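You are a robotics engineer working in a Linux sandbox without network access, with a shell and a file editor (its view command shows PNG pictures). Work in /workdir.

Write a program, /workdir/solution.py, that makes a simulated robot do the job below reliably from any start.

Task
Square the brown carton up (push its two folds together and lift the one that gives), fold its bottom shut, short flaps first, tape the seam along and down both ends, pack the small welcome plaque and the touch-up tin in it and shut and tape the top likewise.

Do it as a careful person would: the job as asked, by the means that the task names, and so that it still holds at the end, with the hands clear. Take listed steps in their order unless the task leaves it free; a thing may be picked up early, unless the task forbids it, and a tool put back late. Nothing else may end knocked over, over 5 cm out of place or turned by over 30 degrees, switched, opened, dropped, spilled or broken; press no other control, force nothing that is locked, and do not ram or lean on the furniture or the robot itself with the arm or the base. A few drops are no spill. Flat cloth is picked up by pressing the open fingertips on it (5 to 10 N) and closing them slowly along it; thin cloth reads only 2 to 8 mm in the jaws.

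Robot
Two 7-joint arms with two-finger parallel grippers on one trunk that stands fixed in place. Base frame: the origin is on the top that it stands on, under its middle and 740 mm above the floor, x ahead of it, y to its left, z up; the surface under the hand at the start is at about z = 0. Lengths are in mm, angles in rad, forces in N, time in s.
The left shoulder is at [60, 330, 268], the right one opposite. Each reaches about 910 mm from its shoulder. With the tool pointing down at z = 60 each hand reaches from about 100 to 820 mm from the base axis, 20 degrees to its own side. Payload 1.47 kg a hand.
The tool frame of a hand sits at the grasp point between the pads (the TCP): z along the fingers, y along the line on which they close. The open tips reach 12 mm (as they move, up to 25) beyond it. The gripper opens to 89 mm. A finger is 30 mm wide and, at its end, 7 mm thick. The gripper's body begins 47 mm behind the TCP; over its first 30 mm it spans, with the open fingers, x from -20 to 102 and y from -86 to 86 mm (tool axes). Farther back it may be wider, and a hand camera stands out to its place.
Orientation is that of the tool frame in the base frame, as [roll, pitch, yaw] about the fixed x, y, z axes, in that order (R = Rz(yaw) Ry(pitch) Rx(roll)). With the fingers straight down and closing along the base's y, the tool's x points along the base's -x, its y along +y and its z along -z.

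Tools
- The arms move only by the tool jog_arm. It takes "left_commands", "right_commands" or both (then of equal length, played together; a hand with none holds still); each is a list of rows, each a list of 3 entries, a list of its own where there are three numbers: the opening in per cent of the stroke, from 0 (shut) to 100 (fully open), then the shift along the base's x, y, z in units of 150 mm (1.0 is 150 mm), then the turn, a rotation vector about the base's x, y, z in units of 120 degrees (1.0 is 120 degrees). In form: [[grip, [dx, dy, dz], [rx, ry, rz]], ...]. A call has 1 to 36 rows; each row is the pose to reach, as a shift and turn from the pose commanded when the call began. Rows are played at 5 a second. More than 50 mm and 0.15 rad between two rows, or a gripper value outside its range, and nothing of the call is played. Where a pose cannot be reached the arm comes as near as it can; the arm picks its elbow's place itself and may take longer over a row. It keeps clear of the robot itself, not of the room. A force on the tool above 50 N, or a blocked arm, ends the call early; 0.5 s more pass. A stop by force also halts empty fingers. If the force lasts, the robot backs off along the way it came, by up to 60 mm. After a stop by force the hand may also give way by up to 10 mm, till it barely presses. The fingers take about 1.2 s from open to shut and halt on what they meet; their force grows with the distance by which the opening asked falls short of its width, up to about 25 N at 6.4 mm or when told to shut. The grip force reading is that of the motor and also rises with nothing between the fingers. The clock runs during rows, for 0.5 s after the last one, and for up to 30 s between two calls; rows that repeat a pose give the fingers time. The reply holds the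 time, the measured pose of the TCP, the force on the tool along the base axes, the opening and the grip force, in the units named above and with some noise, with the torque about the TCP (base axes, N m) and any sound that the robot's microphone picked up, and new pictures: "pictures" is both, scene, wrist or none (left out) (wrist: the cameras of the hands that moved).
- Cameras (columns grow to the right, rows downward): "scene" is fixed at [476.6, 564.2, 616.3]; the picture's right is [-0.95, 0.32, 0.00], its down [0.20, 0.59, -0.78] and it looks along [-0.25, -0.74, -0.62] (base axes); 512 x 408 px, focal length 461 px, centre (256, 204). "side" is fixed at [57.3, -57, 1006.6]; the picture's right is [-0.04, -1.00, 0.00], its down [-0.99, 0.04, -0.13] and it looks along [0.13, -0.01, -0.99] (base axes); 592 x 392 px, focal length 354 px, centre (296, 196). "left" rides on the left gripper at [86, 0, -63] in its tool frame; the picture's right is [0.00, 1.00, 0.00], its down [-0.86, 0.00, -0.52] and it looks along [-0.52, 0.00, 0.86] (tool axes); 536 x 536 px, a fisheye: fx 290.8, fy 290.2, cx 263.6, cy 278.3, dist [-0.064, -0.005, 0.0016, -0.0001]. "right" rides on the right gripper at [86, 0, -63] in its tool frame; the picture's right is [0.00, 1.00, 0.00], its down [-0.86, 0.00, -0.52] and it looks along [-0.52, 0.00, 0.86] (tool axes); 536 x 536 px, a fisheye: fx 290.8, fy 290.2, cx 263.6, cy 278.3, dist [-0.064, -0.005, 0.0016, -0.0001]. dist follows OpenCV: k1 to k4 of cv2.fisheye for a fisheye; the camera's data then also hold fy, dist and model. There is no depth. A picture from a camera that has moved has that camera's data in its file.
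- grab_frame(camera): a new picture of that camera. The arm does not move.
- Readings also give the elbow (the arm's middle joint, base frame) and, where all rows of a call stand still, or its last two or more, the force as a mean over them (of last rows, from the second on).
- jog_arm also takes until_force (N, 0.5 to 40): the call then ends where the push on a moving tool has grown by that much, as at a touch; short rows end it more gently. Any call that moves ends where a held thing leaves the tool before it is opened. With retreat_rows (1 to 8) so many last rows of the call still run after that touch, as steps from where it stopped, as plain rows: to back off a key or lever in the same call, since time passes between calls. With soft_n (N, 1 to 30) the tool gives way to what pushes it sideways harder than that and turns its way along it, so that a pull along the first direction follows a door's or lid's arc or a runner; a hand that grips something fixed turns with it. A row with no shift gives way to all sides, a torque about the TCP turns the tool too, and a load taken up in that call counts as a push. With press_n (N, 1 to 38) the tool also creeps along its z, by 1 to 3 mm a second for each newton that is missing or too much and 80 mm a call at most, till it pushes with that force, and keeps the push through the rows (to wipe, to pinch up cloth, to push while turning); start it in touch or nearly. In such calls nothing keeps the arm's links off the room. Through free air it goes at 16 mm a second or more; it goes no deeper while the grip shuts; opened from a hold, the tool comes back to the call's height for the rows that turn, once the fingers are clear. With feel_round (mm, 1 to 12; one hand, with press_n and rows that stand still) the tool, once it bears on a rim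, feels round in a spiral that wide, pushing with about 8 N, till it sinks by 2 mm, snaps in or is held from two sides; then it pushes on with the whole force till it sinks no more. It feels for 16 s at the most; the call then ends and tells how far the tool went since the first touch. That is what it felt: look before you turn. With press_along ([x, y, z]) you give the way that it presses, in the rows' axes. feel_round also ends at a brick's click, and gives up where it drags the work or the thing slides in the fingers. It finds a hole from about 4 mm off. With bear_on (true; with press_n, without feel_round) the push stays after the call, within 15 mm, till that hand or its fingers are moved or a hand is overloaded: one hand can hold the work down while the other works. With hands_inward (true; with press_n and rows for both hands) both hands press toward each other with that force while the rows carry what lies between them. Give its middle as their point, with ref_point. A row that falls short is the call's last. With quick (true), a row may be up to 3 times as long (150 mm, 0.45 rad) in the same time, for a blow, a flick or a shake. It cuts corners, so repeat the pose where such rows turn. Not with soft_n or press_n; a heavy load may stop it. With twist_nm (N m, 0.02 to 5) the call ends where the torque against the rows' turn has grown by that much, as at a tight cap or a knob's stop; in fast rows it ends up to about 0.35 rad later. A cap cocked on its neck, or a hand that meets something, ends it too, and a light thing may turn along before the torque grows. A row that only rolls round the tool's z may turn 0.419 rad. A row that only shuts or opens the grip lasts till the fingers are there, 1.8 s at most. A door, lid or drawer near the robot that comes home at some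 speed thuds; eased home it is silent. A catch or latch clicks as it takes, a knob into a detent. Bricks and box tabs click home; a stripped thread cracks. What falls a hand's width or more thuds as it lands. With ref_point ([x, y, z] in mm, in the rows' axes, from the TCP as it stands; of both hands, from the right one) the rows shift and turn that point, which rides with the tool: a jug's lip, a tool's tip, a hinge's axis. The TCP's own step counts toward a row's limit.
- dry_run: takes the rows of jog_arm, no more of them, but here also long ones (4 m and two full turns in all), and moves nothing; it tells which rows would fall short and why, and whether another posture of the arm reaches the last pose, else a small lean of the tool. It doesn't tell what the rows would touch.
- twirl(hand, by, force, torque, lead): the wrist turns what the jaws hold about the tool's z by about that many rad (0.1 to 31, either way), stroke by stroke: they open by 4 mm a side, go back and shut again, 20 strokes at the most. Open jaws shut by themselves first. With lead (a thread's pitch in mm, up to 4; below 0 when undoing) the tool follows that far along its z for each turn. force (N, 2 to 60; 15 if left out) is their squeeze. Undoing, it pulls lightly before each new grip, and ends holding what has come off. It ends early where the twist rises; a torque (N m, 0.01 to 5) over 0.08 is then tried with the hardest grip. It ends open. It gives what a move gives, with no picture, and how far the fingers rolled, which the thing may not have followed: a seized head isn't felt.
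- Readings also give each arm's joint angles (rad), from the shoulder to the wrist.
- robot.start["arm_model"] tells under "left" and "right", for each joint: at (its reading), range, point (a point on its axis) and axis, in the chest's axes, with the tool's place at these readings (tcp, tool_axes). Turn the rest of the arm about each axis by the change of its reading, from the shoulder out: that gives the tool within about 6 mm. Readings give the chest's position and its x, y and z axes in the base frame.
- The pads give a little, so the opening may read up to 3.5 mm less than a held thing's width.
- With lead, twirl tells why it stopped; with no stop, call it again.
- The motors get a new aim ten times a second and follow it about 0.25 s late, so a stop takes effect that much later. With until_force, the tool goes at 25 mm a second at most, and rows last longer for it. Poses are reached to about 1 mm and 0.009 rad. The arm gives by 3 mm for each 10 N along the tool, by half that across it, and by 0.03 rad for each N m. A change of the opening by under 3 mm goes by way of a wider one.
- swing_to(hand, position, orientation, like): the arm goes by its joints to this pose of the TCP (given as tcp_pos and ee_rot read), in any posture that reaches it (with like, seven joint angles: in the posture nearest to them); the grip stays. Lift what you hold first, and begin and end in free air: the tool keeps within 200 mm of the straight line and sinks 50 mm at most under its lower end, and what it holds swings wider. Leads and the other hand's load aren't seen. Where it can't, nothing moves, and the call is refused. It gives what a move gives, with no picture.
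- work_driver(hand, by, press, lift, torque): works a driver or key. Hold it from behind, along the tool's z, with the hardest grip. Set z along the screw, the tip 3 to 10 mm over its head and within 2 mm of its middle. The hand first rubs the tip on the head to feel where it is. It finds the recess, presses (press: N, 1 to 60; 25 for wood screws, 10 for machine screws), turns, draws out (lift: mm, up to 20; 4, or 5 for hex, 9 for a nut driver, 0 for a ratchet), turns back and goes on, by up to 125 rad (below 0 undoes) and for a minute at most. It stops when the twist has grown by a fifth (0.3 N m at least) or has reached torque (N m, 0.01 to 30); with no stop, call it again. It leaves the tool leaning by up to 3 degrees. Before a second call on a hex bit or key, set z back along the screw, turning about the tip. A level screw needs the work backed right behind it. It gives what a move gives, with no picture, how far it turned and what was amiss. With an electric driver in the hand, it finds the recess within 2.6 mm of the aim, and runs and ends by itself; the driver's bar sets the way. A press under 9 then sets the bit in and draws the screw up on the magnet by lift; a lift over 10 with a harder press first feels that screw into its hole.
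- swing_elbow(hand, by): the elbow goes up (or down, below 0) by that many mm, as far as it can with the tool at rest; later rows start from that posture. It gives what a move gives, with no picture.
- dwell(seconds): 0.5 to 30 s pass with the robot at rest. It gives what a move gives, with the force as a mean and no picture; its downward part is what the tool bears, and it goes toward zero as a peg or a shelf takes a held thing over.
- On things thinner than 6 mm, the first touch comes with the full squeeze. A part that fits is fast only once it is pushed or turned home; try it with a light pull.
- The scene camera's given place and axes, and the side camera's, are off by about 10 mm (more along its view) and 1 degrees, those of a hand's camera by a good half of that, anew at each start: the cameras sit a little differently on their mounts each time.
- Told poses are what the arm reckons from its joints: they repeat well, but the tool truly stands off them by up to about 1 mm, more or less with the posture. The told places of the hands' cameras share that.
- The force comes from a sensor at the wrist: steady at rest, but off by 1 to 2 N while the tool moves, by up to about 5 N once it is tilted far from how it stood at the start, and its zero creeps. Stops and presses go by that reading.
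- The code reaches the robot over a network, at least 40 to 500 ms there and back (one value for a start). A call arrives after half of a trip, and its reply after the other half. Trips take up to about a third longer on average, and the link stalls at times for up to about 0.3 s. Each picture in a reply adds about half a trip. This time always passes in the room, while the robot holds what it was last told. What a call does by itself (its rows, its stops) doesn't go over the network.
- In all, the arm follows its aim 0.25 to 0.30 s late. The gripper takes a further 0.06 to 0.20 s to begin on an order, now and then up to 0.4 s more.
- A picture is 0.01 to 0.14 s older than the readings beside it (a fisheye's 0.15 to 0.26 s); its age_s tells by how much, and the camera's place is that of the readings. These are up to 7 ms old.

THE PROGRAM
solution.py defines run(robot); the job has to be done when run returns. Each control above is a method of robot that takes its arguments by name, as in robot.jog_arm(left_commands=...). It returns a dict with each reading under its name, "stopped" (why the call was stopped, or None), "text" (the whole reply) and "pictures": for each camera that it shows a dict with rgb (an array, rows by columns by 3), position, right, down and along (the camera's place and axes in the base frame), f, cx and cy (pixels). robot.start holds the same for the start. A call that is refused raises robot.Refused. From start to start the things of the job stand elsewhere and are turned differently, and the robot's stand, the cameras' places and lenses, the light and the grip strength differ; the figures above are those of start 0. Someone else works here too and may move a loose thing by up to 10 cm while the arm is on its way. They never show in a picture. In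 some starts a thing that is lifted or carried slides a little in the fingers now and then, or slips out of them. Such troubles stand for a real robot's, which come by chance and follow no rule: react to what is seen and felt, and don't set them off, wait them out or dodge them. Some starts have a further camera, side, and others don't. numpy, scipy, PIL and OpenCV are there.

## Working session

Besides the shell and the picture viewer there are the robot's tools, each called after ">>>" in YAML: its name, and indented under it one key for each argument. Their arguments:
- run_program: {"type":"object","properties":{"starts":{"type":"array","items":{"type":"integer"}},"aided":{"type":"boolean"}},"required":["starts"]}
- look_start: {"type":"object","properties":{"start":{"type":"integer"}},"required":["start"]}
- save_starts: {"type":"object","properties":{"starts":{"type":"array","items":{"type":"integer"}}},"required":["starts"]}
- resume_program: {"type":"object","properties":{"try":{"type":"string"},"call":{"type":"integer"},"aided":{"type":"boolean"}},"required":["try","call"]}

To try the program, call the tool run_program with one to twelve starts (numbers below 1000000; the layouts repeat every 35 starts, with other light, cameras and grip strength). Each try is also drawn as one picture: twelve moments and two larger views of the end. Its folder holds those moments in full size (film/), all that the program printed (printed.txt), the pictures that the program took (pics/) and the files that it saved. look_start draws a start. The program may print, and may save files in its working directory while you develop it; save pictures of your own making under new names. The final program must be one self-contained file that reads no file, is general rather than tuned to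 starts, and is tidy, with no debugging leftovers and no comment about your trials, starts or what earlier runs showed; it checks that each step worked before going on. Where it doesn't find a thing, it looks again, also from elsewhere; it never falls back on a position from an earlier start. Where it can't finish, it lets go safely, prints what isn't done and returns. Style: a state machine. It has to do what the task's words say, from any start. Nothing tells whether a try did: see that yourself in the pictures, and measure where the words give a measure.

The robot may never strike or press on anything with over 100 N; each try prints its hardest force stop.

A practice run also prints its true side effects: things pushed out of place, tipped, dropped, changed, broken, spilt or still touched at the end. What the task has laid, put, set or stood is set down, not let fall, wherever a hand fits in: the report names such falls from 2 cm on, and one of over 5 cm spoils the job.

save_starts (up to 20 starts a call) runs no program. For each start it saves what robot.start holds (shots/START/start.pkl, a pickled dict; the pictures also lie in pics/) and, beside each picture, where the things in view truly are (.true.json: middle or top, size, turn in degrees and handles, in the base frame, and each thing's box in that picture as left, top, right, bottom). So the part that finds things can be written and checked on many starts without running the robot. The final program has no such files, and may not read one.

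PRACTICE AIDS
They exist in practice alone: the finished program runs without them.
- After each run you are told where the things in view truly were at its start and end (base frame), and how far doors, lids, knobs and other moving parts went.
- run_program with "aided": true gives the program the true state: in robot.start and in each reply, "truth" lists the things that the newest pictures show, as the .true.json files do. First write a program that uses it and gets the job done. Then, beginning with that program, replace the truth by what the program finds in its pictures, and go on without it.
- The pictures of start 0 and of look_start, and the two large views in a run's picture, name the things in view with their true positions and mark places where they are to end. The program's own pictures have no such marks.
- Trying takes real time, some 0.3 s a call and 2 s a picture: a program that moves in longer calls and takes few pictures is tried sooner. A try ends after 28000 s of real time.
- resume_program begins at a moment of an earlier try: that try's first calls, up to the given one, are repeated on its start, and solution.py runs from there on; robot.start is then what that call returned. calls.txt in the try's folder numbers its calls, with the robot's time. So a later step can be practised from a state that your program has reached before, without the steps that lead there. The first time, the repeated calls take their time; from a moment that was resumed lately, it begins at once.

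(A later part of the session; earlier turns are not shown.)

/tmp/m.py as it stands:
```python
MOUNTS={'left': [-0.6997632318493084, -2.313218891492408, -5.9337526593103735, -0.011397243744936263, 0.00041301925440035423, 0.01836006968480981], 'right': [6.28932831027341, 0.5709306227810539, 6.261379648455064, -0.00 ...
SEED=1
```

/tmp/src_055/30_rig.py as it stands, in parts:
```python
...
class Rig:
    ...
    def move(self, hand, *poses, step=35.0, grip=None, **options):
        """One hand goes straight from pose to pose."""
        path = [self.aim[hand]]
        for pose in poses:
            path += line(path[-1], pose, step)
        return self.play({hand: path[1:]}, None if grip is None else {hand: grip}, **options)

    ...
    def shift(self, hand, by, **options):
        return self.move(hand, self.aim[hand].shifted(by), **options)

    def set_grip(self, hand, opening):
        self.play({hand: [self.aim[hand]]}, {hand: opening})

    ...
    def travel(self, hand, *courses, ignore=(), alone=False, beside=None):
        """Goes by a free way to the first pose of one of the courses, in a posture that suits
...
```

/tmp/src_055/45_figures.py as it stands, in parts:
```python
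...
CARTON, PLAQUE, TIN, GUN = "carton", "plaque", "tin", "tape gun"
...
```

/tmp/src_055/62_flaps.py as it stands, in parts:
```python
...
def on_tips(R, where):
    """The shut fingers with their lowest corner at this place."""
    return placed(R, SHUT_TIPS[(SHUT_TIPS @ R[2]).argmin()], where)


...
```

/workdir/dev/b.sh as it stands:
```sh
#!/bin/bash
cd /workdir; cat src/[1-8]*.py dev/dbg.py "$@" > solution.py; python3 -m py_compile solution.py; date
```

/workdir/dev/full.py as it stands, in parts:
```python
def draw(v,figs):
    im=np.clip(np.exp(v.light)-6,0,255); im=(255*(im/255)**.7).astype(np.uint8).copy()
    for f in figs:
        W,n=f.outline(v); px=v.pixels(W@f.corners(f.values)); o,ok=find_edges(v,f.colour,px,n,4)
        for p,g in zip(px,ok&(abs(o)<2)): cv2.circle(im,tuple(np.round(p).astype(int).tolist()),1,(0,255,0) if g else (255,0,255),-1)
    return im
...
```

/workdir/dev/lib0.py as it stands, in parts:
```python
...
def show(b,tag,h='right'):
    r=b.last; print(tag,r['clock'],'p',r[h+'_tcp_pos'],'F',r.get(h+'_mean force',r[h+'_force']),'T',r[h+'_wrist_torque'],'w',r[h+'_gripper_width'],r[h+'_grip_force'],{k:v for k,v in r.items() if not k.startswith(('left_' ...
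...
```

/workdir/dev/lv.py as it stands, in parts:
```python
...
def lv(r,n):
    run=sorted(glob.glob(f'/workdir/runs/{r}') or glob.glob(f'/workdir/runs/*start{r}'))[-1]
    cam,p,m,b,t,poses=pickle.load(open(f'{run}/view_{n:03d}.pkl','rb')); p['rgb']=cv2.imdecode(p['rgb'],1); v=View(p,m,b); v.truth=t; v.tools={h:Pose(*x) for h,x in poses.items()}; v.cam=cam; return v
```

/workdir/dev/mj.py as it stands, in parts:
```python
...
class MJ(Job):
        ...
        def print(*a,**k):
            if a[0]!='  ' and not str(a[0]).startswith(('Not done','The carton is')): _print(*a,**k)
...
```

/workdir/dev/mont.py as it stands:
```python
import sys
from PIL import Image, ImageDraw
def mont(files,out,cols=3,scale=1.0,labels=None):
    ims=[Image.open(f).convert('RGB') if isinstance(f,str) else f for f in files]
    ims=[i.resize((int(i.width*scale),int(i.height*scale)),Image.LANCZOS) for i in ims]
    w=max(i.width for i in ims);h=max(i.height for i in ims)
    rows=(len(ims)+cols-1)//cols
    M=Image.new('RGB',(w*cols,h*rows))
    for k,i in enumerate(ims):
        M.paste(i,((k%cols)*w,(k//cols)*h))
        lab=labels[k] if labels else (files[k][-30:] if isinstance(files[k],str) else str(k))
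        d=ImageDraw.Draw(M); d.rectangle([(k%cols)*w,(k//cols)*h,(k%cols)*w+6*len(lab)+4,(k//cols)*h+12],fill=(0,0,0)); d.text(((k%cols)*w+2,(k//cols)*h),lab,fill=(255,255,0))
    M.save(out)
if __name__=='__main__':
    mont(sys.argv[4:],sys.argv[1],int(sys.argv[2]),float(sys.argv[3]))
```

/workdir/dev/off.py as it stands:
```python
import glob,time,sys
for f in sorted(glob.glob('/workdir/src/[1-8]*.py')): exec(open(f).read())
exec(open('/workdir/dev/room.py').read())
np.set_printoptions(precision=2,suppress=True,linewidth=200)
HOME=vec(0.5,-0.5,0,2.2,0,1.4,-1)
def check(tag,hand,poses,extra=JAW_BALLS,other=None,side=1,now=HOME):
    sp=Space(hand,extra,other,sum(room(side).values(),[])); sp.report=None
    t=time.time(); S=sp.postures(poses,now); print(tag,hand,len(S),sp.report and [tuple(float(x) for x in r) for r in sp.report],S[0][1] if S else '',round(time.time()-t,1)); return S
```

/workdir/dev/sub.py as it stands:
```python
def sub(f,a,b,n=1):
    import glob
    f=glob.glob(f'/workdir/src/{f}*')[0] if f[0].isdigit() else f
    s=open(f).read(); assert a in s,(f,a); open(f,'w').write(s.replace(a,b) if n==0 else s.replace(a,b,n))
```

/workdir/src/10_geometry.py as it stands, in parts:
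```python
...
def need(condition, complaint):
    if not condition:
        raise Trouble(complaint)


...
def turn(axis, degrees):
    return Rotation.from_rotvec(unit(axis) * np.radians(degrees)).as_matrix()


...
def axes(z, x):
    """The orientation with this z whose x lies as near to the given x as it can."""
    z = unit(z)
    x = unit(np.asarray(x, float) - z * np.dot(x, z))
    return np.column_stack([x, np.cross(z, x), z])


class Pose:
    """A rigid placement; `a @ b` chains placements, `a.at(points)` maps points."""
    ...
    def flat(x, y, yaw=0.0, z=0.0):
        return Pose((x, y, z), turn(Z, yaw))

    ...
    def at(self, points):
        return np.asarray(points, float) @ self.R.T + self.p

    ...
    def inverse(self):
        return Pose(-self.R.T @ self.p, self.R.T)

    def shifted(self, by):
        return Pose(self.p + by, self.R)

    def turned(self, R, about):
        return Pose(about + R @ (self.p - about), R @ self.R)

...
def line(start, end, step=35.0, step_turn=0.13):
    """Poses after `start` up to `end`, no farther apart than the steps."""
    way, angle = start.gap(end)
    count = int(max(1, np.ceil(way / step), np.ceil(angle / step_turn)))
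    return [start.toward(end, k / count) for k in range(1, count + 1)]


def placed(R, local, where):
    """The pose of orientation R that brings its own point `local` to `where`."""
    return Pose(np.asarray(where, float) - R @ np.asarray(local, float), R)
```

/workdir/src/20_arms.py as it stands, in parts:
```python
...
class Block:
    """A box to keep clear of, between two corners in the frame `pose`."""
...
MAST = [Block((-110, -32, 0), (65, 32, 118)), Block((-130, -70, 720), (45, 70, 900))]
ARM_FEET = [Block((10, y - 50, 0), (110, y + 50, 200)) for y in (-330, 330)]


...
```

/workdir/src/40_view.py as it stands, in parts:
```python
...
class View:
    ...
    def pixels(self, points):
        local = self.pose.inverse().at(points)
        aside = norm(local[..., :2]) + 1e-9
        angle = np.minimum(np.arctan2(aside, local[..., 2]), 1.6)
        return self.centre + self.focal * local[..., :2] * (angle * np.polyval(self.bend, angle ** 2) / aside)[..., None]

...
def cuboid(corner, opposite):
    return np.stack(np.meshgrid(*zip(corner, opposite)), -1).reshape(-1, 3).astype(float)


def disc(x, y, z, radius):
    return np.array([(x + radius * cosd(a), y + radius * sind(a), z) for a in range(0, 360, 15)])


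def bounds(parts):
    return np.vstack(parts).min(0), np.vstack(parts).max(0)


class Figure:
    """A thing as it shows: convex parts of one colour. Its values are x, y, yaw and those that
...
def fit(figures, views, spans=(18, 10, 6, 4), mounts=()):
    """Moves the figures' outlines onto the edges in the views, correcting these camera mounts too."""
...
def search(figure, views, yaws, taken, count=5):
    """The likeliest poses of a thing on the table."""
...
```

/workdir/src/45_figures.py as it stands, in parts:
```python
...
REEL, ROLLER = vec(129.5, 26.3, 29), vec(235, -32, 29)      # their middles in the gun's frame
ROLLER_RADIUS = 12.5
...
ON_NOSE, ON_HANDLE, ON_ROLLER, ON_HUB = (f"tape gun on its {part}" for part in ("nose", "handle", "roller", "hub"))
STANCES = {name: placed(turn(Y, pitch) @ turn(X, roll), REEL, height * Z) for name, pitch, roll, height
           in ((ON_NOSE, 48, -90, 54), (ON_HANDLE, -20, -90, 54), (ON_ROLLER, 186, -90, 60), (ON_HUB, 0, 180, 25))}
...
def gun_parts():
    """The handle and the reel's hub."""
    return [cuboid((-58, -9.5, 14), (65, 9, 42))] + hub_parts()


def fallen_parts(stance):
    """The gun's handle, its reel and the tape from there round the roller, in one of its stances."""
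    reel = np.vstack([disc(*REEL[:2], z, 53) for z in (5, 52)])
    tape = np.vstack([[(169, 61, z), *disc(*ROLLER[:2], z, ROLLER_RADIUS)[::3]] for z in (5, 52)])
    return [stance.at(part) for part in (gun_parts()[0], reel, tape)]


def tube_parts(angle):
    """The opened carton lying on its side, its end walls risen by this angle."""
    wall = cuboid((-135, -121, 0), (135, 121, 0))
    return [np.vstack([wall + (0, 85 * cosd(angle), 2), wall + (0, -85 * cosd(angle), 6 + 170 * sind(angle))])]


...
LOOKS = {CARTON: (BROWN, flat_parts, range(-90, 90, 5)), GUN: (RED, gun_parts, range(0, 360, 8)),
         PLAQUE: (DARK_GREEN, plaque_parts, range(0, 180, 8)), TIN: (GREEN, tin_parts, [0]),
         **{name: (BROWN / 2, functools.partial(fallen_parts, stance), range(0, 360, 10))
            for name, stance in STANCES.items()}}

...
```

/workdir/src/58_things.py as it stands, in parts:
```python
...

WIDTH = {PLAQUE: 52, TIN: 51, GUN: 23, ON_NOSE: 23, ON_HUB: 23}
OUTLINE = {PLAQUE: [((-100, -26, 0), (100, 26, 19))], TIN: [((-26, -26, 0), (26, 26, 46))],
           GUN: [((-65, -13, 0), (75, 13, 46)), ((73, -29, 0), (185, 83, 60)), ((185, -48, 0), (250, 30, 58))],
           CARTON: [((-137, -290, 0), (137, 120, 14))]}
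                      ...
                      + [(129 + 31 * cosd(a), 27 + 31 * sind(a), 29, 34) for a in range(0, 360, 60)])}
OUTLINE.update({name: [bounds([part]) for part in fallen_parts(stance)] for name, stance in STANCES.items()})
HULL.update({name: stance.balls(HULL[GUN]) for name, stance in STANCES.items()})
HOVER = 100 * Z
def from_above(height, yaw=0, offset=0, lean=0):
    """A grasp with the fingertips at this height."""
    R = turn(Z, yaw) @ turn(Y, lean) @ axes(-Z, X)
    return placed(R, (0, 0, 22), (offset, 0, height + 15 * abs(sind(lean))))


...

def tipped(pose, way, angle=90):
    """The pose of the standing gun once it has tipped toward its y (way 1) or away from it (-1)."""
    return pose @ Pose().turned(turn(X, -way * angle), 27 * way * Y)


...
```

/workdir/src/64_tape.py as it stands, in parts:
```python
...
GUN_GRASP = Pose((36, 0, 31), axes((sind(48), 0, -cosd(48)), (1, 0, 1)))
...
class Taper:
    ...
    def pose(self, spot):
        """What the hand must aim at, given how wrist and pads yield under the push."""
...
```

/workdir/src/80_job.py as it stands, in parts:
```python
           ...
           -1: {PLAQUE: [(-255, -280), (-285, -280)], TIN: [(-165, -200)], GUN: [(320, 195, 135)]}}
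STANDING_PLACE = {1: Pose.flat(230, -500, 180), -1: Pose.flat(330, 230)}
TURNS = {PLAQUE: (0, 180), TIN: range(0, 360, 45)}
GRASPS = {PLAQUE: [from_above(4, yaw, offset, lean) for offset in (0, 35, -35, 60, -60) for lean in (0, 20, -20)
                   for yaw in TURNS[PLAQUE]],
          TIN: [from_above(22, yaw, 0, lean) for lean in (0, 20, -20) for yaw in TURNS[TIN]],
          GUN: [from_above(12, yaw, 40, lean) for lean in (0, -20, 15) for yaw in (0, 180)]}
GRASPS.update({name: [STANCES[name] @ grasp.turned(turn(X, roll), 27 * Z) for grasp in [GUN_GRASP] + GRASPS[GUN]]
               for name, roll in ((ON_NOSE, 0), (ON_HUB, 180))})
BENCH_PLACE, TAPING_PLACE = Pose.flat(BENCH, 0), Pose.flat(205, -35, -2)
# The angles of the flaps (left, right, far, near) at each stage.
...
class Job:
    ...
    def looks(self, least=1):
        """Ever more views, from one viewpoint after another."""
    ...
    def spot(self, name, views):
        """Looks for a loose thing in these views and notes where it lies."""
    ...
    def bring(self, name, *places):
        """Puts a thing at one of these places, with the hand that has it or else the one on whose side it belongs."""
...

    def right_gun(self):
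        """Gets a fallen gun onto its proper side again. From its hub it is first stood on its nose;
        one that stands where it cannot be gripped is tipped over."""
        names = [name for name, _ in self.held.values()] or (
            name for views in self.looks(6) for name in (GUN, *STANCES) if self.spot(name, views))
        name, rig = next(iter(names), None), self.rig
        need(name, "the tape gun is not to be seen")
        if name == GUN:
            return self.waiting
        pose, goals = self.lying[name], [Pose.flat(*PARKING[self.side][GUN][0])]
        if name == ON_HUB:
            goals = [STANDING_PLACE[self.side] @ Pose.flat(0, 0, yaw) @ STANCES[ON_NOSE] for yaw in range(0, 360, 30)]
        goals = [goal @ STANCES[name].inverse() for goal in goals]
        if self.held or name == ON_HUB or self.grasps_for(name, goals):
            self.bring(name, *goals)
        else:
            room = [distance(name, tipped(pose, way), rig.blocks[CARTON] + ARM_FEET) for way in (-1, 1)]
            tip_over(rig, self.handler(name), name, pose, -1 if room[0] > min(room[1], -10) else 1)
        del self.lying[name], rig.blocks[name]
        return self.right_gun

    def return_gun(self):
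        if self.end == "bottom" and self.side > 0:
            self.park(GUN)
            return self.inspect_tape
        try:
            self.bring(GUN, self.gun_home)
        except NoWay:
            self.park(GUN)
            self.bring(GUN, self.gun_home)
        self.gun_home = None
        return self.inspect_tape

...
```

```bash
cd /workdir && export OMP_NUM_THREADS=1 && python3 - <<'E'
exec(open('dev/sub.py').read())
s=open('src/58_things.py').read()
old=s[s.index('def tipped('):]
new='''def tipped(pose, way):
    """The pose of the standing gun once it has tipped toward its y (way 1) or away from it (-1)."""
    return pose @ Pose().turned(turn(X, -90 * way), 27 * way * Y)


def tip_over(rig, hand, name, pose, way):
    """Pushes the top of the standing gun's reel sideways until the gun lies down."""
    def course(R):
        return [placed(R, (0, 0, 24.2), pose.at((0, y * way, height))) for y, height in ((-58, 220), (-58, 88), (25, 88))]

    leans = [turn(Z, yaw) @ turn(Y, lean) @ axes(-Z, X) for lean in (0, 20, -20) for yaw in range(0, 360, 45)]
    leans = [R for R in leans if name == ON_ROLLER or R[:, 0] @ pose.R[:, 0] * (-1) ** (name == ON_HANDLE) > -0.2]
    rig.set_grip(hand, 0)
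    _, beside, beyond = course(leans[rig.travel(hand, *map(course, leans), ignore=[name])])
    need(rig.move(hand, beside, until_force=5) and rig.move(hand, beyond, step=5, until_force=9),
         "the standing gun does not give")
    rig.shift(hand, HOVER)


'''
sub('58',old,new)
E
dev/b.sh dev/x_right.py /tmp/m.py
```

```text
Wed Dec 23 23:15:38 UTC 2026
```

>>> resume_program:
  try: "055_start1076"
  call: 232
  aided: true

```text
start 1076: the program crashed; ended at 505 s after 0 calls; force stops 0; side effects: none; picture: runs/058_start1076/film.png
truly, at the start (base frame, mm): brown carton middle [162.0, -36.0, 2.0], turned -107.0 degrees; small welcome plaque middle [323.0, 339.0, 10.0], turned 109.0 degrees; brown carton inside top [119.0, -23.0, 89.0], turned -107.0 degrees; touch-up tin middle [169.0, 210.0, 23.0], turned 101.0 degrees; carton leaflet middle [552.0, -96.0, 133.0], turned -73.0 degrees; brown carton left top flap middle [258.0, -29.0, 9.0], turned to 0.0 degrees (shut 90.0, open 0.0); brown carton front top flap middle [251.0, -63.0, 2.0], turned to 0.0 degrees (shut 90.0, open 0.0); brown carton left wall middle [172.0, -2.0, 9.0], turned to 2.0 degrees (shut 90.0, open 0.0); brown carton back top flap middle [201.0, -226.0, 12.0], turned to 0.0 degrees (shut 90.0, open 0.0); brown carton left bottom flap middle [86.0, 24.0, 9.0], turned to 0.0 degrees (shut 90.0, open 0.0); brown carton back wall middle [112.0, -198.0, 12.0], turned to 178.0 degrees (shut 90.0, open 0.0)
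truly, at the end (base frame, mm): brown carton middle [120.0, -35.0, 137.0], turned -92.0 degrees; small welcome plaque middle [458.0, 305.0, 10.0], turned 180.0 degrees; brown carton inside top [206.0, -37.0, 181.0], turned -92.0 degrees; touch-up tin middle [401.0, 212.0, 23.0], turned 147.0 degrees; brown carton right bottom flap middle [204.0, -116.0, 183.0], turned to 89.9 degrees (shut 90.0, open 0.0); brown carton right wall middle [203.0, -159.0, 137.0], turned to 90.1 degrees (shut 90.0, open 0.0); brown carton left bottom flap middle [209.0, 42.0, 183.0], turned to 89.9 degrees (shut 90.0, open 0.0); red tape gun middle [186.0, -328.0, 87.0], turned -84.0 degrees; brown carton left wall middle [210.0, 85.0, 137.0], turned to 90.1 degrees (shut 90.0, open 0.0); brown carton back bottom flap middle [250.0, -38.0, 187.0], turned to 89.9 degrees (shut 90.0, open 0.0); brown carton front bottom flap middle [163.0, -36.0, 187.0], turned to 90.2 degrees (shut 90.0, open 0.0); brown carton right top flap middle [203.0, -159.0, 47.0], turned to 0.0 degrees (shut 90.0, open 0.0); brown carton back wall middle [293.0, -40.0, 137.0], turned to 89.9 degrees (shut 90.0, open 0.0); brown carton back top flap middle [293.0, -40.0, 43.0], turned to 0.8 degrees (shut 90.0, open 0.0); brown carton front top flap middle [120.0, -35.0, 43.0], turned to 0.5 degrees (shut 90.0, open 0.0)
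truly, parts that move: brown carton left top flap turns from 90 (shut) to 0 (open) degrees: 0 at the start, 0 to 0 on the way, 0 at the end; brown carton front top flap turns from 90 (shut) to 0 (open) degrees: 0 at the start, 0 to 0.5 on the way, 0.5 at the end; brown carton left wall turns from 90 (shut) to 0 (open) degrees: 2 at the start, 2 to 90.1 on the way, 90.1 at the end; brown carton back top flap turns from 90 (shut) to 0 (open) degrees: 0 at the start, 0 to 0.8 on the way, 0.8 at the end; brown carton left bottom flap turns from 90 (shut) to 0 (open) degrees: 0 at the start, 0 to 89.9 on the way, 89.9 at the end; brown carton back wall turns from 90 (shut) to 0 (open) degrees: 178 at the start, 89.9 to 178 on the way, 89.9 at the end; brown carton right bottom flap turns from 90 (shut) to 0 (open) degrees: 89.9 at the start, 89.9 to 89.9 on the way, 89.9 at the end; brown carton right wall turns from 90 (shut) to 0 (open) degrees: 90.1 at the start, 90.1 to 90.1 on the way, 90.1 at the end
Traceback (most recent call last):
  File "solution.py", line 1978, in <module>
    TRUE.update({n:'red tape gun' for n in STANCES})
    ^^^^
NameError: name 'TRUE' is not defined. Did you mean: 'True'?
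```

```bash
cd /workdir && grep -n '^TRUE' dev/*.py | cut -c1-80; dev/b.sh dev/full.py dev/x_right.py /tmp/m.py; grep -c '^TRUE' solution.py
```

```text
dev/full.py:7:TRUE={PLAQUE:'small welcome plaque',TIN:'touch-up tin',GUN:'red ta
dev/x_right.py:19:TRUE.update({n:'red tape gun' for n in STANCES})
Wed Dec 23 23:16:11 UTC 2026
2
```

>>> resume_program:
  try: "055_start1076"
  call: 232
  aided: true

```text
start 1076: the program ran to its end; ended at 739 s after 98 calls; force stops 0; side effects: none; picture: runs/059_start1076/film.png
truly, at the start (base frame, mm): brown carton middle [162.0, -36.0, 2.0], turned -107.0 degrees; small welcome plaque middle [323.0, 339.0, 10.0], turned 109.0 degrees; brown carton inside top [119.0, -23.0, 89.0], turned -107.0 degrees; touch-up tin middle [169.0, 210.0, 23.0], turned 101.0 degrees; carton leaflet middle [552.0, -96.0, 133.0], turned -73.0 degrees; brown carton left top flap middle [258.0, -29.0, 9.0], turned to 0.0 degrees (shut 90.0, open 0.0); brown carton front top flap middle [251.0, -63.0, 2.0], turned to 0.0 degrees (shut 90.0, open 0.0); brown carton left wall middle [172.0, -2.0, 9.0], turned to 2.0 degrees (shut 90.0, open 0.0); brown carton back top flap middle [201.0, -226.0, 12.0], turned to 0.0 degrees (shut 90.0, open 0.0); brown carton left bottom flap middle [86.0, 24.0, 9.0], turned to 0.0 degrees (shut 90.0, open 0.0); brown carton back wall middle [112.0, -198.0, 12.0], turned to 178.0 degrees (shut 90.0, open 0.0)
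truly, at the end (base frame, mm): brown carton middle [120.0, -35.0, 137.0], turned -92.0 degrees; small welcome plaque middle [458.0, 305.0, 10.0], turned 180.0 degrees; brown carton inside top [206.0, -37.0, 181.0], turned -92.0 degrees; touch-up tin middle [401.0, 212.0, 23.0], turned 147.0 degrees; brown carton right bottom flap middle [204.0, -116.0, 183.0], turned to 89.9 degrees (shut 90.0, open 0.0); brown carton back bottom flap middle [250.0, -38.0, 187.0], turned to 89.9 degrees (shut 90.0, open 0.0); brown carton right wall middle [203.0, -159.0, 137.0], turned to 90.1 degrees (shut 90.0, open 0.0); brown carton left bottom flap middle [209.0, 42.0, 183.0], turned to 89.9 degrees (shut 90.0, open 0.0); brown carton back wall middle [293.0, -40.0, 137.0], turned to 89.9 degrees (shut 90.0, open 0.0); brown carton left wall middle [210.0, 85.0, 137.0], turned to 90.1 degrees (shut 90.0, open 0.0); brown carton front bottom flap middle [163.0, -36.0, 187.0], turned to 90.2 degrees (shut 90.0, open 0.0); brown carton right top flap middle [203.0, -159.0, 47.0], turned to 0.0 degrees (shut 90.0, open 0.0); brown carton left top flap middle [210.0, 85.0, 47.0], turned to -0.0 degrees (shut 90.0, open 0.0); brown carton back top flap middle [293.0, -40.0, 43.0], turned to 0.8 degrees (shut 90.0, open 0.0); red tape gun middle [186.0, -328.0, 87.0], turned -84.0 degrees; carton leaflet middle [552.0, -96.0, 133.0], turned -73.0 degrees
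truly, parts that move: brown carton left top flap turns from 90 (shut) to 0 (open) degrees: 0 at the start, 0 to 0 on the way, -0 at the end; brown carton front top flap turns from 90 (shut) to 0 (open) degrees: 0 at the start, 0 to 0.5 on the way, 0.5 at the end; brown carton left wall turns from 90 (shut) to 0 (open) degrees: 2 at the start, 2 to 90.1 on the way, 90.1 at the end; brown carton back top flap turns from 90 (shut) to 0 (open) degrees: 0 at the start, 0 to 0.8 on the way, 0.8 at the end; brown carton left bottom flap turns from 90 (shut) to 0 (open) degrees: 0 at the start, 0 to 89.9 on the way, 89.9 at the end; brown carton back wall turns from 90 (shut) to 0 (open) degrees: 178 at the start, 89.9 to 178 on the way, 89.9 at the end; brown carton right bottom flap turns from 90 (shut) to 0 (open) degrees: 89.9 at the start, 89.9 to 89.9 on the way, 89.9 at the end; brown carton right wall turns from 90 (shut) to 0 (open) degrees: 90.1 at the start, 90.1 to 90.1 on the way, 90.1 at the end
first (bottom): lost
right_gun (bottom): the right arm finds no way to [ 131. -351.  244.]
right_gun (bottom): the right arm finds no way to [ 131. -351.  244.]
right_gun (bottom): the right arm finds no way to [ 131. -351.  244.]
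right_gun (bottom): the right arm finds no way to [ 132. -351.  244.]
right_gun (bottom): the right arm finds no way to [ 131. -351.  244.]
right_gun (bottom): the right arm finds no way to [ 131. -351.  244.]
Not done: square the carton up, fold the bottom shut, tape the bottom, pack the plaque, pack the tin, fold the top shut, tape the top
```

```bash
cd /workdir && export OMP_NUM_THREADS=1 && python3 - <<'E'
exec(open('dev/sub.py').read())
s=open('src/58_things.py').read()
old=s[s.index('def tip_over('):]
new='''def tip_over(rig, hand, name, pose, way):
    """Presses a fingertip on the reel of the standing gun and draws it sideways until the gun lies down."""
    def course(R):
        return [on_tips(R, pose.at(height * Z)) for height in (230, 125, 95)]

    leans = [turn(Z, yaw) @ turn(Y, lean) @ axes(-Z, X) for lean in (20, 40) for yaw in range(0, 360, 45)]
    leans = [R for R in leans if name == ON_ROLLER or R[:, 0] @ pose.R[:, 0] * (-1) ** (name == ON_HANDLE) > -0.2]
    rig.set_grip(hand, 0)
    _, close, touching = course(leans[rig.travel(hand, *map(course, leans), ignore=[name])])
    need(rig.move(hand, close, until_force=5) and not rig.move(hand, touching, step=3, until_force=3),
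         "the finger does not meet the gun's reel")
    rig.shift(hand, 60 * way * pose.R[:, 1], step=2, press_n=6, press_along=[0, 0, -1])
    rig.move(hand, rig.pose(hand).shifted(HOVER))


'''
sub('58',old,new)
E
dev/b.sh dev/full.py dev/x_right.py /tmp/m.py
```

```text
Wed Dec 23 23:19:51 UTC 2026
```

>>> resume_program:
  try: "055_start1076"
  call: 232
  aided: true

```text
start 1076: the program ran to its end; ended at 1060 s after 159 calls; force stops 0; side effects: none; picture: runs/060_start1076/film.png
truly, at the start (base frame, mm): brown carton middle [162.0, -36.0, 2.0], turned -107.0 degrees; small welcome plaque middle [323.0, 339.0, 10.0], turned 109.0 degrees; brown carton inside top [119.0, -23.0, 89.0], turned -107.0 degrees; touch-up tin middle [169.0, 210.0, 23.0], turned 101.0 degrees; carton leaflet middle [552.0, -96.0, 133.0], turned -73.0 degrees; brown carton left top flap middle [258.0, -29.0, 9.0], turned to 0.0 degrees (shut 90.0, open 0.0); brown carton front top flap middle [251.0, -63.0, 2.0], turned to 0.0 degrees (shut 90.0, open 0.0); brown carton left wall middle [172.0, -2.0, 9.0], turned to 2.0 degrees (shut 90.0, open 0.0); brown carton back top flap middle [201.0, -226.0, 12.0], turned to 0.0 degrees (shut 90.0, open 0.0); brown carton left bottom flap middle [86.0, 24.0, 9.0], turned to 0.0 degrees (shut 90.0, open 0.0); brown carton back wall middle [112.0, -198.0, 12.0], turned to 178.0 degrees (shut 90.0, open 0.0)
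truly, at the end (base frame, mm): brown carton middle [120.0, -35.0, 137.0], turned -92.0 degrees; small welcome plaque middle [458.0, 305.0, 10.0], turned 180.0 degrees; brown carton inside top [206.0, -37.0, 181.0], turned -92.0 degrees; touch-up tin middle [401.0, 212.0, 23.0], turned 147.0 degrees; red tape gun middle [406.0, -290.0, 27.0], turned -99.0 degrees; brown carton right wall middle [203.0, -159.0, 137.0], turned to 90.1 degrees (shut 90.0, open 0.0); brown carton right bottom flap middle [204.0, -116.0, 183.0], turned to 89.9 degrees (shut 90.0, open 0.0); brown carton left wall middle [210.0, 85.0, 137.0], turned to 90.1 degrees (shut 90.0, open 0.0); brown carton right top flap middle [203.0, -159.0, 47.0], turned to 0.0 degrees (shut 90.0, open 0.0); brown carton back bottom flap middle [250.0, -38.0, 187.0], turned to 89.9 degrees (shut 90.0, open 0.0); brown carton left bottom flap middle [209.0, 42.0, 183.0], turned to 89.9 degrees (shut 90.0, open 0.0); brown carton back wall middle [293.0, -40.0, 137.0], turned to 89.9 degrees (shut 90.0, open 0.0); brown carton front bottom flap middle [163.0, -36.0, 187.0], turned to 90.2 degrees (shut 90.0, open 0.0); brown carton left top flap middle [210.0, 85.0, 47.0], turned to -0.0 degrees (shut 90.0, open 0.0)
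truly, parts that move: brown carton left top flap turns from 90 (shut) to 0 (open) degrees: 0 at the start, 0 to 0 on the way, -0 at the end; brown carton front top flap turns from 90 (shut) to 0 (open) degrees: 0 at the start, 0 to 0.5 on the way, 0.5 at the end; brown carton left wall turns from 90 (shut) to 0 (open) degrees: 2 at the start, 2 to 90.1 on the way, 90.1 at the end; brown carton back top flap turns from 90 (shut) to 0 (open) degrees: 0 at the start, 0 to 0.8 on the way, 0.8 at the end; brown carton left bottom flap turns from 90 (shut) to 0 (open) degrees: 0 at the start, 0 to 89.9 on the way, 89.9 at the end; brown carton back wall turns from 90 (shut) to 0 (open) degrees: 178 at the start, 89.9 to 178 on the way, 89.9 at the end; brown carton right bottom flap turns from 90 (shut) to 0 (open) degrees: 89.9 at the start, 89.9 to 89.9 on the way, 89.9 at the end; brown carton right wall turns from 90 (shut) to 0 (open) degrees: 90.1 at the start, 90.1 to 90.1 on the way, 90.1 at the end
first (bottom): lost
right_gun (bottom): the tape gun is not to be seen
right_gun (bottom): the tape gun is not to be seen
right_gun (bottom): the tape gun is not to be seen
Not done: square the carton up, fold the bottom shut, tape the bottom, pack the plaque, pack the tin, fold the top shut, tape the top
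```

```bash
cd /workdir && sed 's/ ##.*//; s/W=90.*y-2//' runs/060_start1076/log.txt | grep -v grab_frame | cut -c1-200 | sed -n 14,75p; ls runs/060_start1076 | grep see_ | head -30 | tr '\n' ' '
```

```text
SEE tape gun NONE 6 true [ 181. -279.    0.]
SEE tape gun on its nose [ 189. -345.  -84.] match 0.70/255 6 err [  7.9 -66. ] -0.1
18 jog_a 539.3 R[330,-200,330] F[-0.5,-0.5,-1.1] w0  
19 swing 543.6 R[193,-351,328] F[-1.1,-0.3,-1.1] w0  
20 swing 545.0 R[193,-351,258] F[-1.2,-0.1,-1.7] w0  
21 jog_a 550.1 R[193,-351,153] F[-0.6,-0.9,-1.2] w0  
22 jog_a 552.6 R[193,-351,135] F[-1.2,0.1,-0.3] w0   !! stopped in row 8 (right hand): touch
23 jog_a 559.6 R[253,-345,135] F[-3.4,-1.1,6.2] w0  
24 jog_a 561.1 R[253,-346,232] F[-1.0,-0.4,-1.0] w0  
STATE right_gun
25 swing 567.2 L[260,150,400] F[-0.2,-0.5,-0.5] w0  
26 swing 570.5 R[260,-150,400] F[-0.8,-0.4,-1.1] w0  
27 dwell 571.9 L[260,150,400] F[-0.5,-0.6,-0.4] w0 R[260,-150,400] F[-0.8,-0.4,-0.9] w0  
30 swing 575.6 L[250,230,340] F[-0.3,-0.4,-0.1] w0  
31 swing 578.3 R[250,-230,340] F[-0.6,-0.2,-0.5] w0  
32 dwell 579.7 L[250,230,340] F[-0.2,-0.6,-0.2] w0 R[250,-230,340] F[-0.3,-0.2,-0.4] w0  
35 swing 585.4 L[330,199,330] F[-0.4,-0.3,-0.5] w0  
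36 swing 589.9 R[330,-200,330] F[-0.8,-0.9,-0.7] w0  
37 dwell 591.3 L[330,200,330] F[-0.2,-0.3,-0.5] w0 R[330,-200,330] F[-0.7,-0.4,-0.6] w0  
SEE tape gun NONE 6 true [ 241. -274.    0.]
SEE tape gun on its nose [ 250. -340.  -84.] match 0.68/242 6 err [  8.6 -65.6] 0.1
40 jog_a 598.5 R[330,-200,330] F[-0.7,-0.3,-0.4] w0  
41 swing 602.1 R[244,-346,258] F[-0.6,-0.1,-1.4] w0  
42 jog_a 607.2 R[244,-346,153] F[-0.7,-0.1,-0.8] w0  
43 jog_a 609.7 R[245,-346,134] F[-0.8,0.1,0.3] w0   !! stopped in row 8 (right hand): touch
44 jog_a 616.9 R[303,-340,134] F[-3.1,-0.2,5.8] w0  
45 jog_a 618.4 R[303,-339,232] F[-1.0,-0.4,-0.7] w0  
STATE right_gun
46 swing 624.5 L[260,150,400] F[-0.6,-0.6,-0.6] w0  
47 swing 627.0 R[253,-250,352] F[-0.8,-0.7,-0.6] w0  
48 swing 629.1 R[260,-150,400] F[-0.5,-0.6,-0.7] w0  
49 dwell 630.5 L[260,150,400] F[-0.7,-0.5,-0.4] w0 R[260,-150,400] F[-0.7,-0.4,-0.6] w0  
52 swing 634.2 L[250,230,340] F[-0.3,-0.4,-0.4] w0  
53 swing 636.6 R[250,-230,340] F[-0.8,-0.4,-0.7] w0  
54 dwell 637.9 L[250,230,340] F[-0.1,-0.5,-0.2] w0 R[250,-230,340] F[-0.8,-0.2,-0.5] w0  
57 swing 643.7 L[330,200,330] F[-0.5,0.0,-0.5] w0  
58 swing 648.1 R[330,-200,330] F[-0.5,-0.2,-0.7] w0  
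59 dwell 649.5 L[330,200,330] F[-0.3,0.0,-0.4] w0 R[330,-200,330] F[-0.8,-0.1,-0.6] w0  
SEE tape gun NONE 6 true [ 299. -269.    0.]
SEE tape gun on its nose [ 307. -335.  -84.] match 0.72/264 6 err [  8.5 -65.8] 0.7
62 jog_a 656.8 R[330,-200,330] F[-0.6,-0.2,-0.7] w0  
63 swing 661.5 R[218,-283,314] F[-1.0,-0.2,-0.7] w0  
64 swing 664.0 R[301,-339,328] F[-0.8,0.0,-0.5] w0  
65 swing 665.4 R[302,-339,258] F[-0.8,-0.3,-0.2] w0  
66 jog_a 670.5 R[302,-339,153] F[-0.5,-0.4,-0.3] w0  
67 jog_a 672.9 R[302,-339,135] F[-1.5,-0.4,0.9] w0   !! stopped in row 8 (right hand): touch
68 jog_a 680.0 R[362,-333,136] F[0.2,0.4,4.4] w0  
69 jog_a 681.5 R[362,-333,234] F[-0.6,-0.1,-0.9] w0  
STATE right_gun
70 swing 687.7 L[260,150,400] F[-1.0,0.0,-0.4] w0  
71 swing 689.9 R[260,-150,400] F[-0.5,-0.4,-0.4] w0  
72 dwell 691.2 L[260,150,400] F[-0.5,-0.2,-0.4] w0 R[260,-150,400] F[-0.4,-0.3,-0.3] w0  
75 swing 695.1 L[250,231,340] F[-0.5,-0.2,-0.4] w0  
76 swing 697.4 R[250,-230,340] F[-0.4,0.0,-0.4] w0  
77 dwell 698.9 L[250,230,340] F[-0.3,-0.0,-0.4] w0 R[250,-230,340] F[-0.4,-0.3,-0.4] w0  
80 swing 704.6 L[330,200,330] F[-0.3,0.2,-0.4] w0  
81 swing 709.0 R[330,-200,330] F[-0.4,0.0,-0.5] w0  
82 dwell 710.4 L[330,200,330] F[-0.3,-0.1,-0.2] w0 R[330,-200,330] F[-0.5,-0.1,-0.5] w0  
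SEE tape gun NONE 6 true [ 437. -200.    0.]
SEE tape gun on its nose NONE 6 true [ 437. -200.    0.]
SEE tape gun on its handle NONE 6 true [ 437. -200.    0.]
SEE tape gun on its roller NONE 6 true [ 437. -200.    0.]
see_004_box.jpg see_017_tape.jpg see_039_tape.jpg see_061_tape.jpg see_084_tape.jpg see_089_tape.jpg see_094_tape.jpg see_099_tape.jpg see_114_tape.jpg see_119_tape.jpg see_124_tape.jpg see_129_tape.jpg see_144_tape.jpg see_149_tape.jpg see_154_tape.jpg see_159_tape.jpg 
```

View /workdir/runs/060_start1076/film.png

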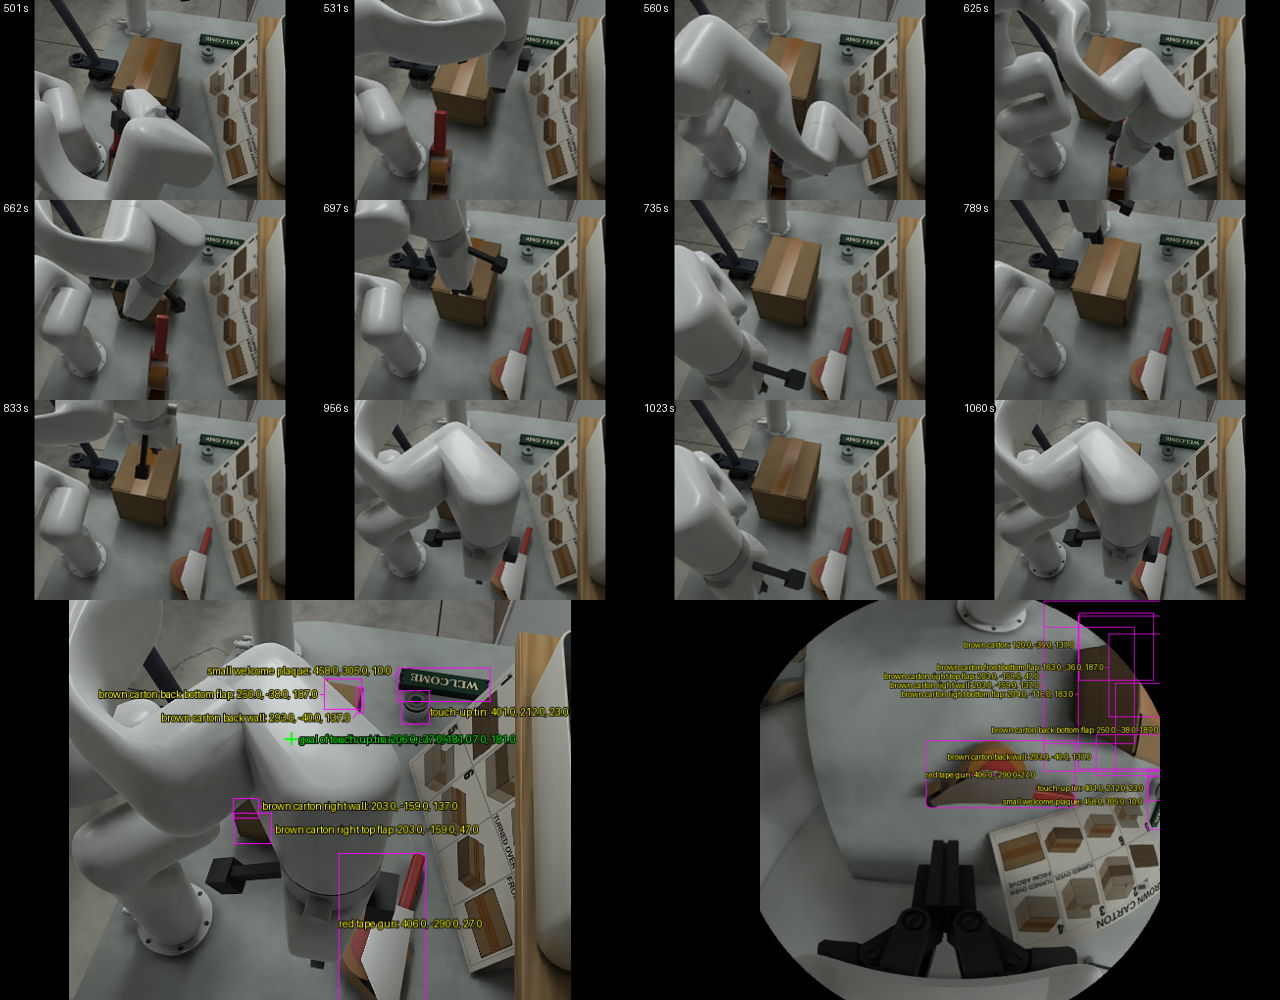

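```bash
cd /workdir && cat dev/lv.py; cat dev/t_right.py; cat dev/t_fall.py | head -40; ls runs/060_start1076/view_0[78]*
```

```text
exec(open('/workdir/dev/off.py').read())
import pickle; sys.path.insert(0,'/workdir/dev')
from mont import *
exec(open('/workdir/dev/full.py').read().split('TRUE=')[0])
def lv(r,n):
    run=sorted(glob.glob(f'/workdir/runs/{r}') or glob.glob(f'/workdir/runs/*start{r}'))[-1]
    cam,p,m,b,t,poses=pickle.load(open(f'{run}/view_{n:03d}.pkl','rb')); p['rgb']=cv2.imdecode(p['rgb'],1); v=View(p,m,b); v.truth=t; v.tools={h:Pose(*x) for h,x in poses.items()}; v.cam=cam; return v
import sys; sys.argv=['x']
__name__='x'
exec(open('/workdir/dev/mj.py').read())
LOUD=False
_t=tip_over
def tip_over(*a): print("tip",a[-1],end=" "); _t(*a)
rng=np.random.default_rng(3)
for name in (ON_NOSE,):
  for k in range(8):
    j=MJ(0); j.survey(); j.note(PLAQUE,Pose.flat(560,255)); j.note(TIN,Pose.flat(395,212)); j.expect_box(TAPING_PLACE.shifted(ON_FLAPS*Z)); j.rig.blocks[CARTON]=carton_block(j.box,55)
    del j.lying[GUN],j.rig.blocks[GUN]
    while 1:
        P=Pose.flat(rng.uniform(130,280),rng.uniform(-520,-250),(-80+180*(name==ON_ROLLER))+rng.uniform(-45,60))
        b=P.balls(HULL[name])
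        if distance(name,P,j.rig.blocks[CARTON])>5 and (post_distance(b[:,:3],60,-330,200,50)-b[:,3]).min()>0: break
    j.spot=lambda n,v:(j.note(n,P) or True) if n==name else None
    t=time.time()
    try: j.right_gun(); r='ok'
    except Trouble as e: r=str(e)
    print(name[-6:],P.p[:2].round(),round(P.yaw),r,round(time.time()-t),flush=True)
exec(open('/workdir/dev/lv.py').read())
import time
for r,ns in (('055_start1076',[242,243,247,248,252,253]),('056_start4',[56,57,61,62,66,67]),('056_start3',[59,60,64,65,69,70]),('055_start1078',None)):
    if ns is None: ns=[int(f[-7:-4]) for f in sorted(glob.glob(f'/workdir/runs/{r}/view_*'))[:6]]
    vs=[lv(r,n) for n in ns]
    print(r,[(t['handles'],t['yaw']) for v in vs for t in v.truth if 'gun' in t['name']][:1])
    for k in (6,):
        for name in (GUN,*STANCES):
            t=time.time(); c,p,y=LOOKS[name]; out=[]
            for pose in search(Figure(c,p),vs[:k],y,[],1):
                f=Figure(c,p,pose); fit([f],vs[:k]); out.append(f'{pose.score:.2f} {pose.p[:2]} {pose.yaw:.0f} -> {f.values.round()} {f.match:.2f}/{f.seen}')
            print(' ',k,name[-8:],*out,f'{time.time()-t:.1f}s',sep=' | ')
runs/060_start1076/view_073.pkl
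runs/060_start1076/view_074.pkl
runs/060_start1076/view_078.pkl
runs/060_start1076/view_079.pkl
runs/060_start1076/view_083.pkl
runs/060_start1076/view_084.pkl
runs/060_start1076/view_088.pkl
runs/060_start1076/view_089.pkl
```

```bash
cd /workdir && export OMP_NUM_THREADS=1 && cat > /tmp/t1.py <<'E'
exec(open('/workdir/dev/lv.py').read())
vs=[lv('060_start1076',n) for n in (73,74,78,79,83,84)]
t=[t for v in vs for t in v.truth if 'gun' in t['name']][0]; print(t)
name=ON_HUB; c,p,y=LOOKS[name]
for pose in search(Figure(c,p),vs,y,[],3):
    f=Figure(c,p,pose); fit([f],vs); print(f'{pose.score:.2f} {pose.p[:2]} {pose.yaw:.0f} -> {f.values.round()} {f.match:.2f}/{f.seen}')
G=Pose.flat(*t['handles'][0][:2],t['yaw']); P=Pose.flat(*G.at((129.5,-26.3,0))[:2],t['yaw'])
f=Figure(c,p,P)
# rectified views in the stance frame at z=50
ims=[]
for v in vs[1::2]:
    g=np.stack(np.meshgrid(np.arange(-210,140,.6),np.arange(100,-90,-.6),[52]),-1)[:,:,0]
    px=v.pixels(P.at(g)).astype(np.float32); im=draw(v,[f]); im=cv2.remap(im,px[...,0],px[...,1],1)
    for x in range(-200,140,50): cv2.line(im,(int((x+210)/.6),0),(int((x+210)/.6),8),(255,255,0)); 
    for y in range(-50,100,50): cv2.line(im,(0,int((100-y)/.6)),(8,int((100-y)/.6)),(255,255,0))
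    ims.append(im)
cv2.imwrite('/tmp/a.png',np.vstack(ims)[...,::-1])
E
python3 /tmp/t1.py
```

```text
{'name': 'red tape gun', 'centre': [406.0, -290.0, 27.0], 'size': [307.0, 125.0, 58.0], 'yaw': -99.0, 'tilt': 176, 'foot_top_z': [-13.0, 68.0], 'handles': [[437.0, -200.0, 21.0]]}
0.32 [ 388. -316.] -100 -> [ 395. -326.  -97.] 0.63/401
0.24 [ 376. -256.] 30 -> [ 379. -258.   29.] 0.16/492
0.23 [488. -64.] 80 -> [483. -71.  81.] 0.33/524
```

View /tmp/a.png

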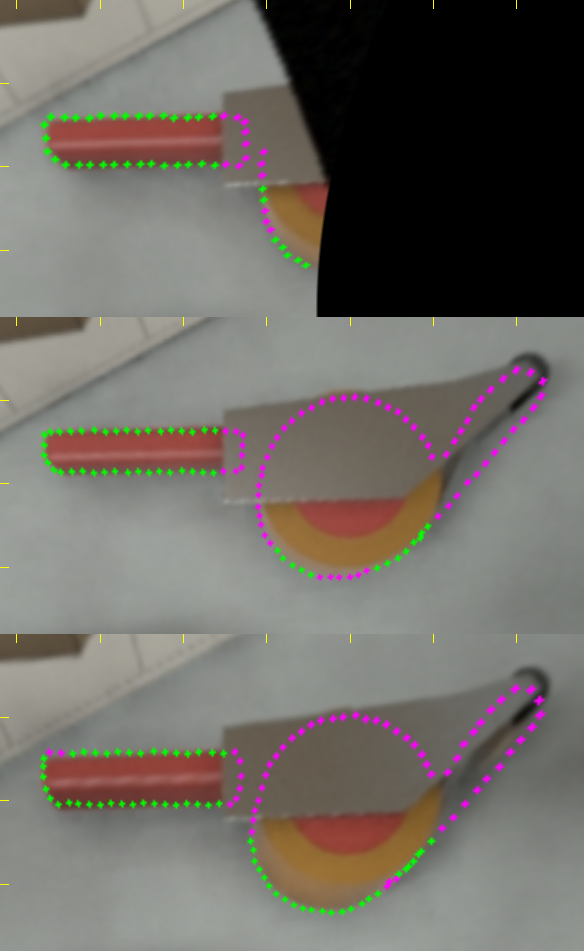

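```bash
cd /workdir && export OMP_NUM_THREADS=1 && python3 - <<'E'
exec(open('dev/sub.py').read())
s=open('src/58_things.py').read()
sub('58',s[s.index('def tipped('):],'')
sub('58','WIDTH = {PLAQUE: 52, TIN: 51, GUN: 23, ON_NOSE: 23, ON_HUB: 23}','WIDTH = {PLAQUE: 52, TIN: 51, GUN: 23, ON_HUB: 23, ON_NOSE: 51, ON_HANDLE: 51, ON_ROLLER: 51}')
sub('58','OUTLINE.update({name: [bounds([part]) for part in fallen_parts(stance)] for name, stance in STANCES.items()})',
 'OUTLINE.update({name: [bounds([stance.at(cuboid(*corners))]) for corners in OUTLINE[GUN]]\n                for name, stance in STANCES.items()})')
s=open('src/45_figures.py').read()
sub('45',s[s.index('def fallen_parts('):s.index('def tube_parts')],'''def fallen_parts(name):
    """The gun's handle, its reel and the tape from there round the roller, as far as its plate lets them show."""
    reel = np.vstack([disc(*REEL[:2], z, 53) for z in (5, 52)])
    tape = np.vstack([[(169, 61, z), *disc(*ROLLER[:2], z, ROLLER_RADIUS)[::3]] for z in (5, 52)])
    parts = [cuboid((-58, -9.5, 16), (54, 9, 44)), reel[reel[:, 1] > 37]] if name == ON_HUB else [gun_parts()[0], reel, tape]
    return [STANCES[name].at(part) for part in parts]


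''')
sub('45','''functools.partial(fallen_parts, stance), range(0, 360, 10))
            for name, stance in STANCES.items()}}''','''functools.partial(fallen_parts, name), range(0, 360, 10)) for name in STANCES}}''')
s=open('src/80_job.py').read()
sub('80',s[s.index('GRASPS.update('):s.index('BENCH_PLACE, TAPING_PLACE =')],'''GRASPS.update(dict.fromkeys(STANCES, [from_above(78, yaw, 0, lean)
                                      for yaw, lean in ((0, 20), (180, -20), (0, 0), (0, 40), (180, -40))]))
GRASPS[ON_HUB] = [STANCES[ON_HUB] @ grasp.turned(turn(X, 180), 28 * Z) for grasp in [GUN_GRASP] + GRASPS[GUN]]
''')
sub('80','STANDING_PLACE = {1: Pose.flat(230, -500, 180), -1: Pose.flat(330, 230)}','RIGHTING_PLACE = {1: (230, -500), -1: (330, 230)}')
sub('80',s[s.index('    def right_gun('):s.index('    def return_gun')],'''    def right_gun(self):
        """Gets a fallen gun onto its plate again: from its hub it is stood up, and from standing it is laid down."""
        names = [name for name, _ in self.held.values()] or (
            name for views in self.looks(6) for name in (GUN, *STANCES) if self.spot(name, views))
        name = next(iter(names), None)
        need(name, "the tape gun is not to be seen")
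        if name == GUN:
            return self.waiting
        change = STANCES[ON_NOSE] @ STANCES[name].inverse() if name == ON_HUB else Pose().turned(turn(X, 55), -25 * Y)
        self.bring(name, *[Pose.flat(*RIGHTING_PLACE[self.side], yaw) @ change for yaw in range(0, 360, 30)])
        del self.lying[name], self.rig.blocks[name]
        return self.right_gun

''')
sub('20','ARM_FEET = [Block((10, y - 50, 0), (110, y + 50, 200)) for y in (-330, 330)]\n','')
E
sed -i "s/('055_start1078',None)/('060_start1076',[73,74,78,79,83,84]),('055_start1078',None)/" dev/t_fall.py; python3 dev/t_fall.py; dev/b.sh dev/full.py dev/x_right.py /tmp/m.py
```

```text
055_start1076 [([[181.0, -279.0, 168.0]], -84.0)]
  | 6 | tape gun | 0.19 [-260. -432.] -152 -> [-315. -485. -142.] 0.23/57 | 1.9s
  | 6 | its nose | 0.27 [ 184. -344.] -80 -> [ 189. -345.  -84.] 0.69/259 | 2.6s
  | 6 | s handle | 0.23 [ 484. -156.] 120 -> [ 485. -163.  117.] 0.27/391 | 2.6s
  | 6 | s roller | 0.24 [ 160. -332.] 120 -> [ 182. -344.  120.] 0.19/344 | 2.6s
  | 6 |  its hub | 0.27 [ 100. -296.] 130 -> [ 103. -296.  130.] 0.22/238 | 1.7s
056_start4 [([[191.0, -217.0, 46.0]], -76.0)]
  | 6 | tape gun | 0.33 [ 188. -220.] -80 -> [ 182. -219.  -86.] 0.30/283 | 1.8s
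  | 6 | its nose | 0.32 [ 228. -416.] -100 -> [ 220. -415. -101.] 0.31/173 | 2.3s
  | 6 | s handle | 0.37 [ 220. -348.] -80 -> [ 220. -348.  -77.] 0.69/397 | 2.3s
  | 6 | s roller | 0.29 [ 220. -404.] 100 -> [ 227. -412.  105.] 0.26/300 | 2.3s
  | 6 |  its hub | 0.27 [ 500. -320.] -70 -> [ 504. -321.  -69.] 0.26/279 | 1.5s
056_start3 [([[152.0, -422.0, 168.0]], -114.0)]
  | 6 | tape gun | 0.26 [-156.  648.] 120 -> [-151.  648.  124.] 0.36/11 | 1.5s
  | 6 | its nose | 0.37 [ 144. -444.] -110 -> [ 124. -483. -114.] 0.85/114 | 2.3s
  | 6 | s handle | 0.29 [ 148. -448.] 70 -> [ 125. -484.   69.] 0.55/113 | 2.2s
  | 6 | s roller | 0.32 [ 124. -528.] -100 -> [ 127. -482. -111.] 0.32/174 | 2.3s
  | 6 |  its hub | 0.32 [ 108. -472.] 100 -> [  98. -498.  100.] 0.35/105 | 1.5s
060_start1076 [([[437.0, -200.0, 21.0]], -99.0)]
  | 6 | tape gun | 0.35 [ 436. -192.] -96 -> [ 436. -200.  -97.] 0.55/295 | 1.6s
  | 6 | its nose | 0.31 [ 360. -276.] -80 -> [ 365. -278.  -86.] 0.17/348 | 2.4s
  | 6 | s handle | 0.24 [ 360. -192.] 90 -> [ 381. -206.   83.] 0.13/431 | 2.3s
  | 6 | s roller | 0.24 [ 400. -196.] -100 -> [ 393. -195.  -99.] 0.14/450 | 2.4s
  | 6 |  its hub | 0.59 [ 392. -324.] -100 -> [ 395. -326.  -97.] 0.89/314 | 1.5s
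055_start1078 [([[98.0, -573.0, 29.0]], 18.0)]
  | 6 | tape gun | 0.51 [  96. -580.] 16 -> [  99. -584.   19.] 0.49/109 | 1.6s
  | 6 | its nose | 0.26 [ 216. -460.] -120 -> [ 203. -493. -129.] 0.25/162 | 2.5s
  | 6 | s handle | 0.23 [ 416. -196.] 110 -> [ 415. -199.  108.] 0.22/405 | 2.2s
  | 6 | s roller | 0.24 [ 440. -228.] 90 -> [ 453. -233.   92.] 0.22/427 | 2.4s
  | 6 |  its hub | 0.36 [ 208. -540.] 30 -> [ 209. -529.   34.] 0.40/124 | 1.6s
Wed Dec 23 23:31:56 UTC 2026
```

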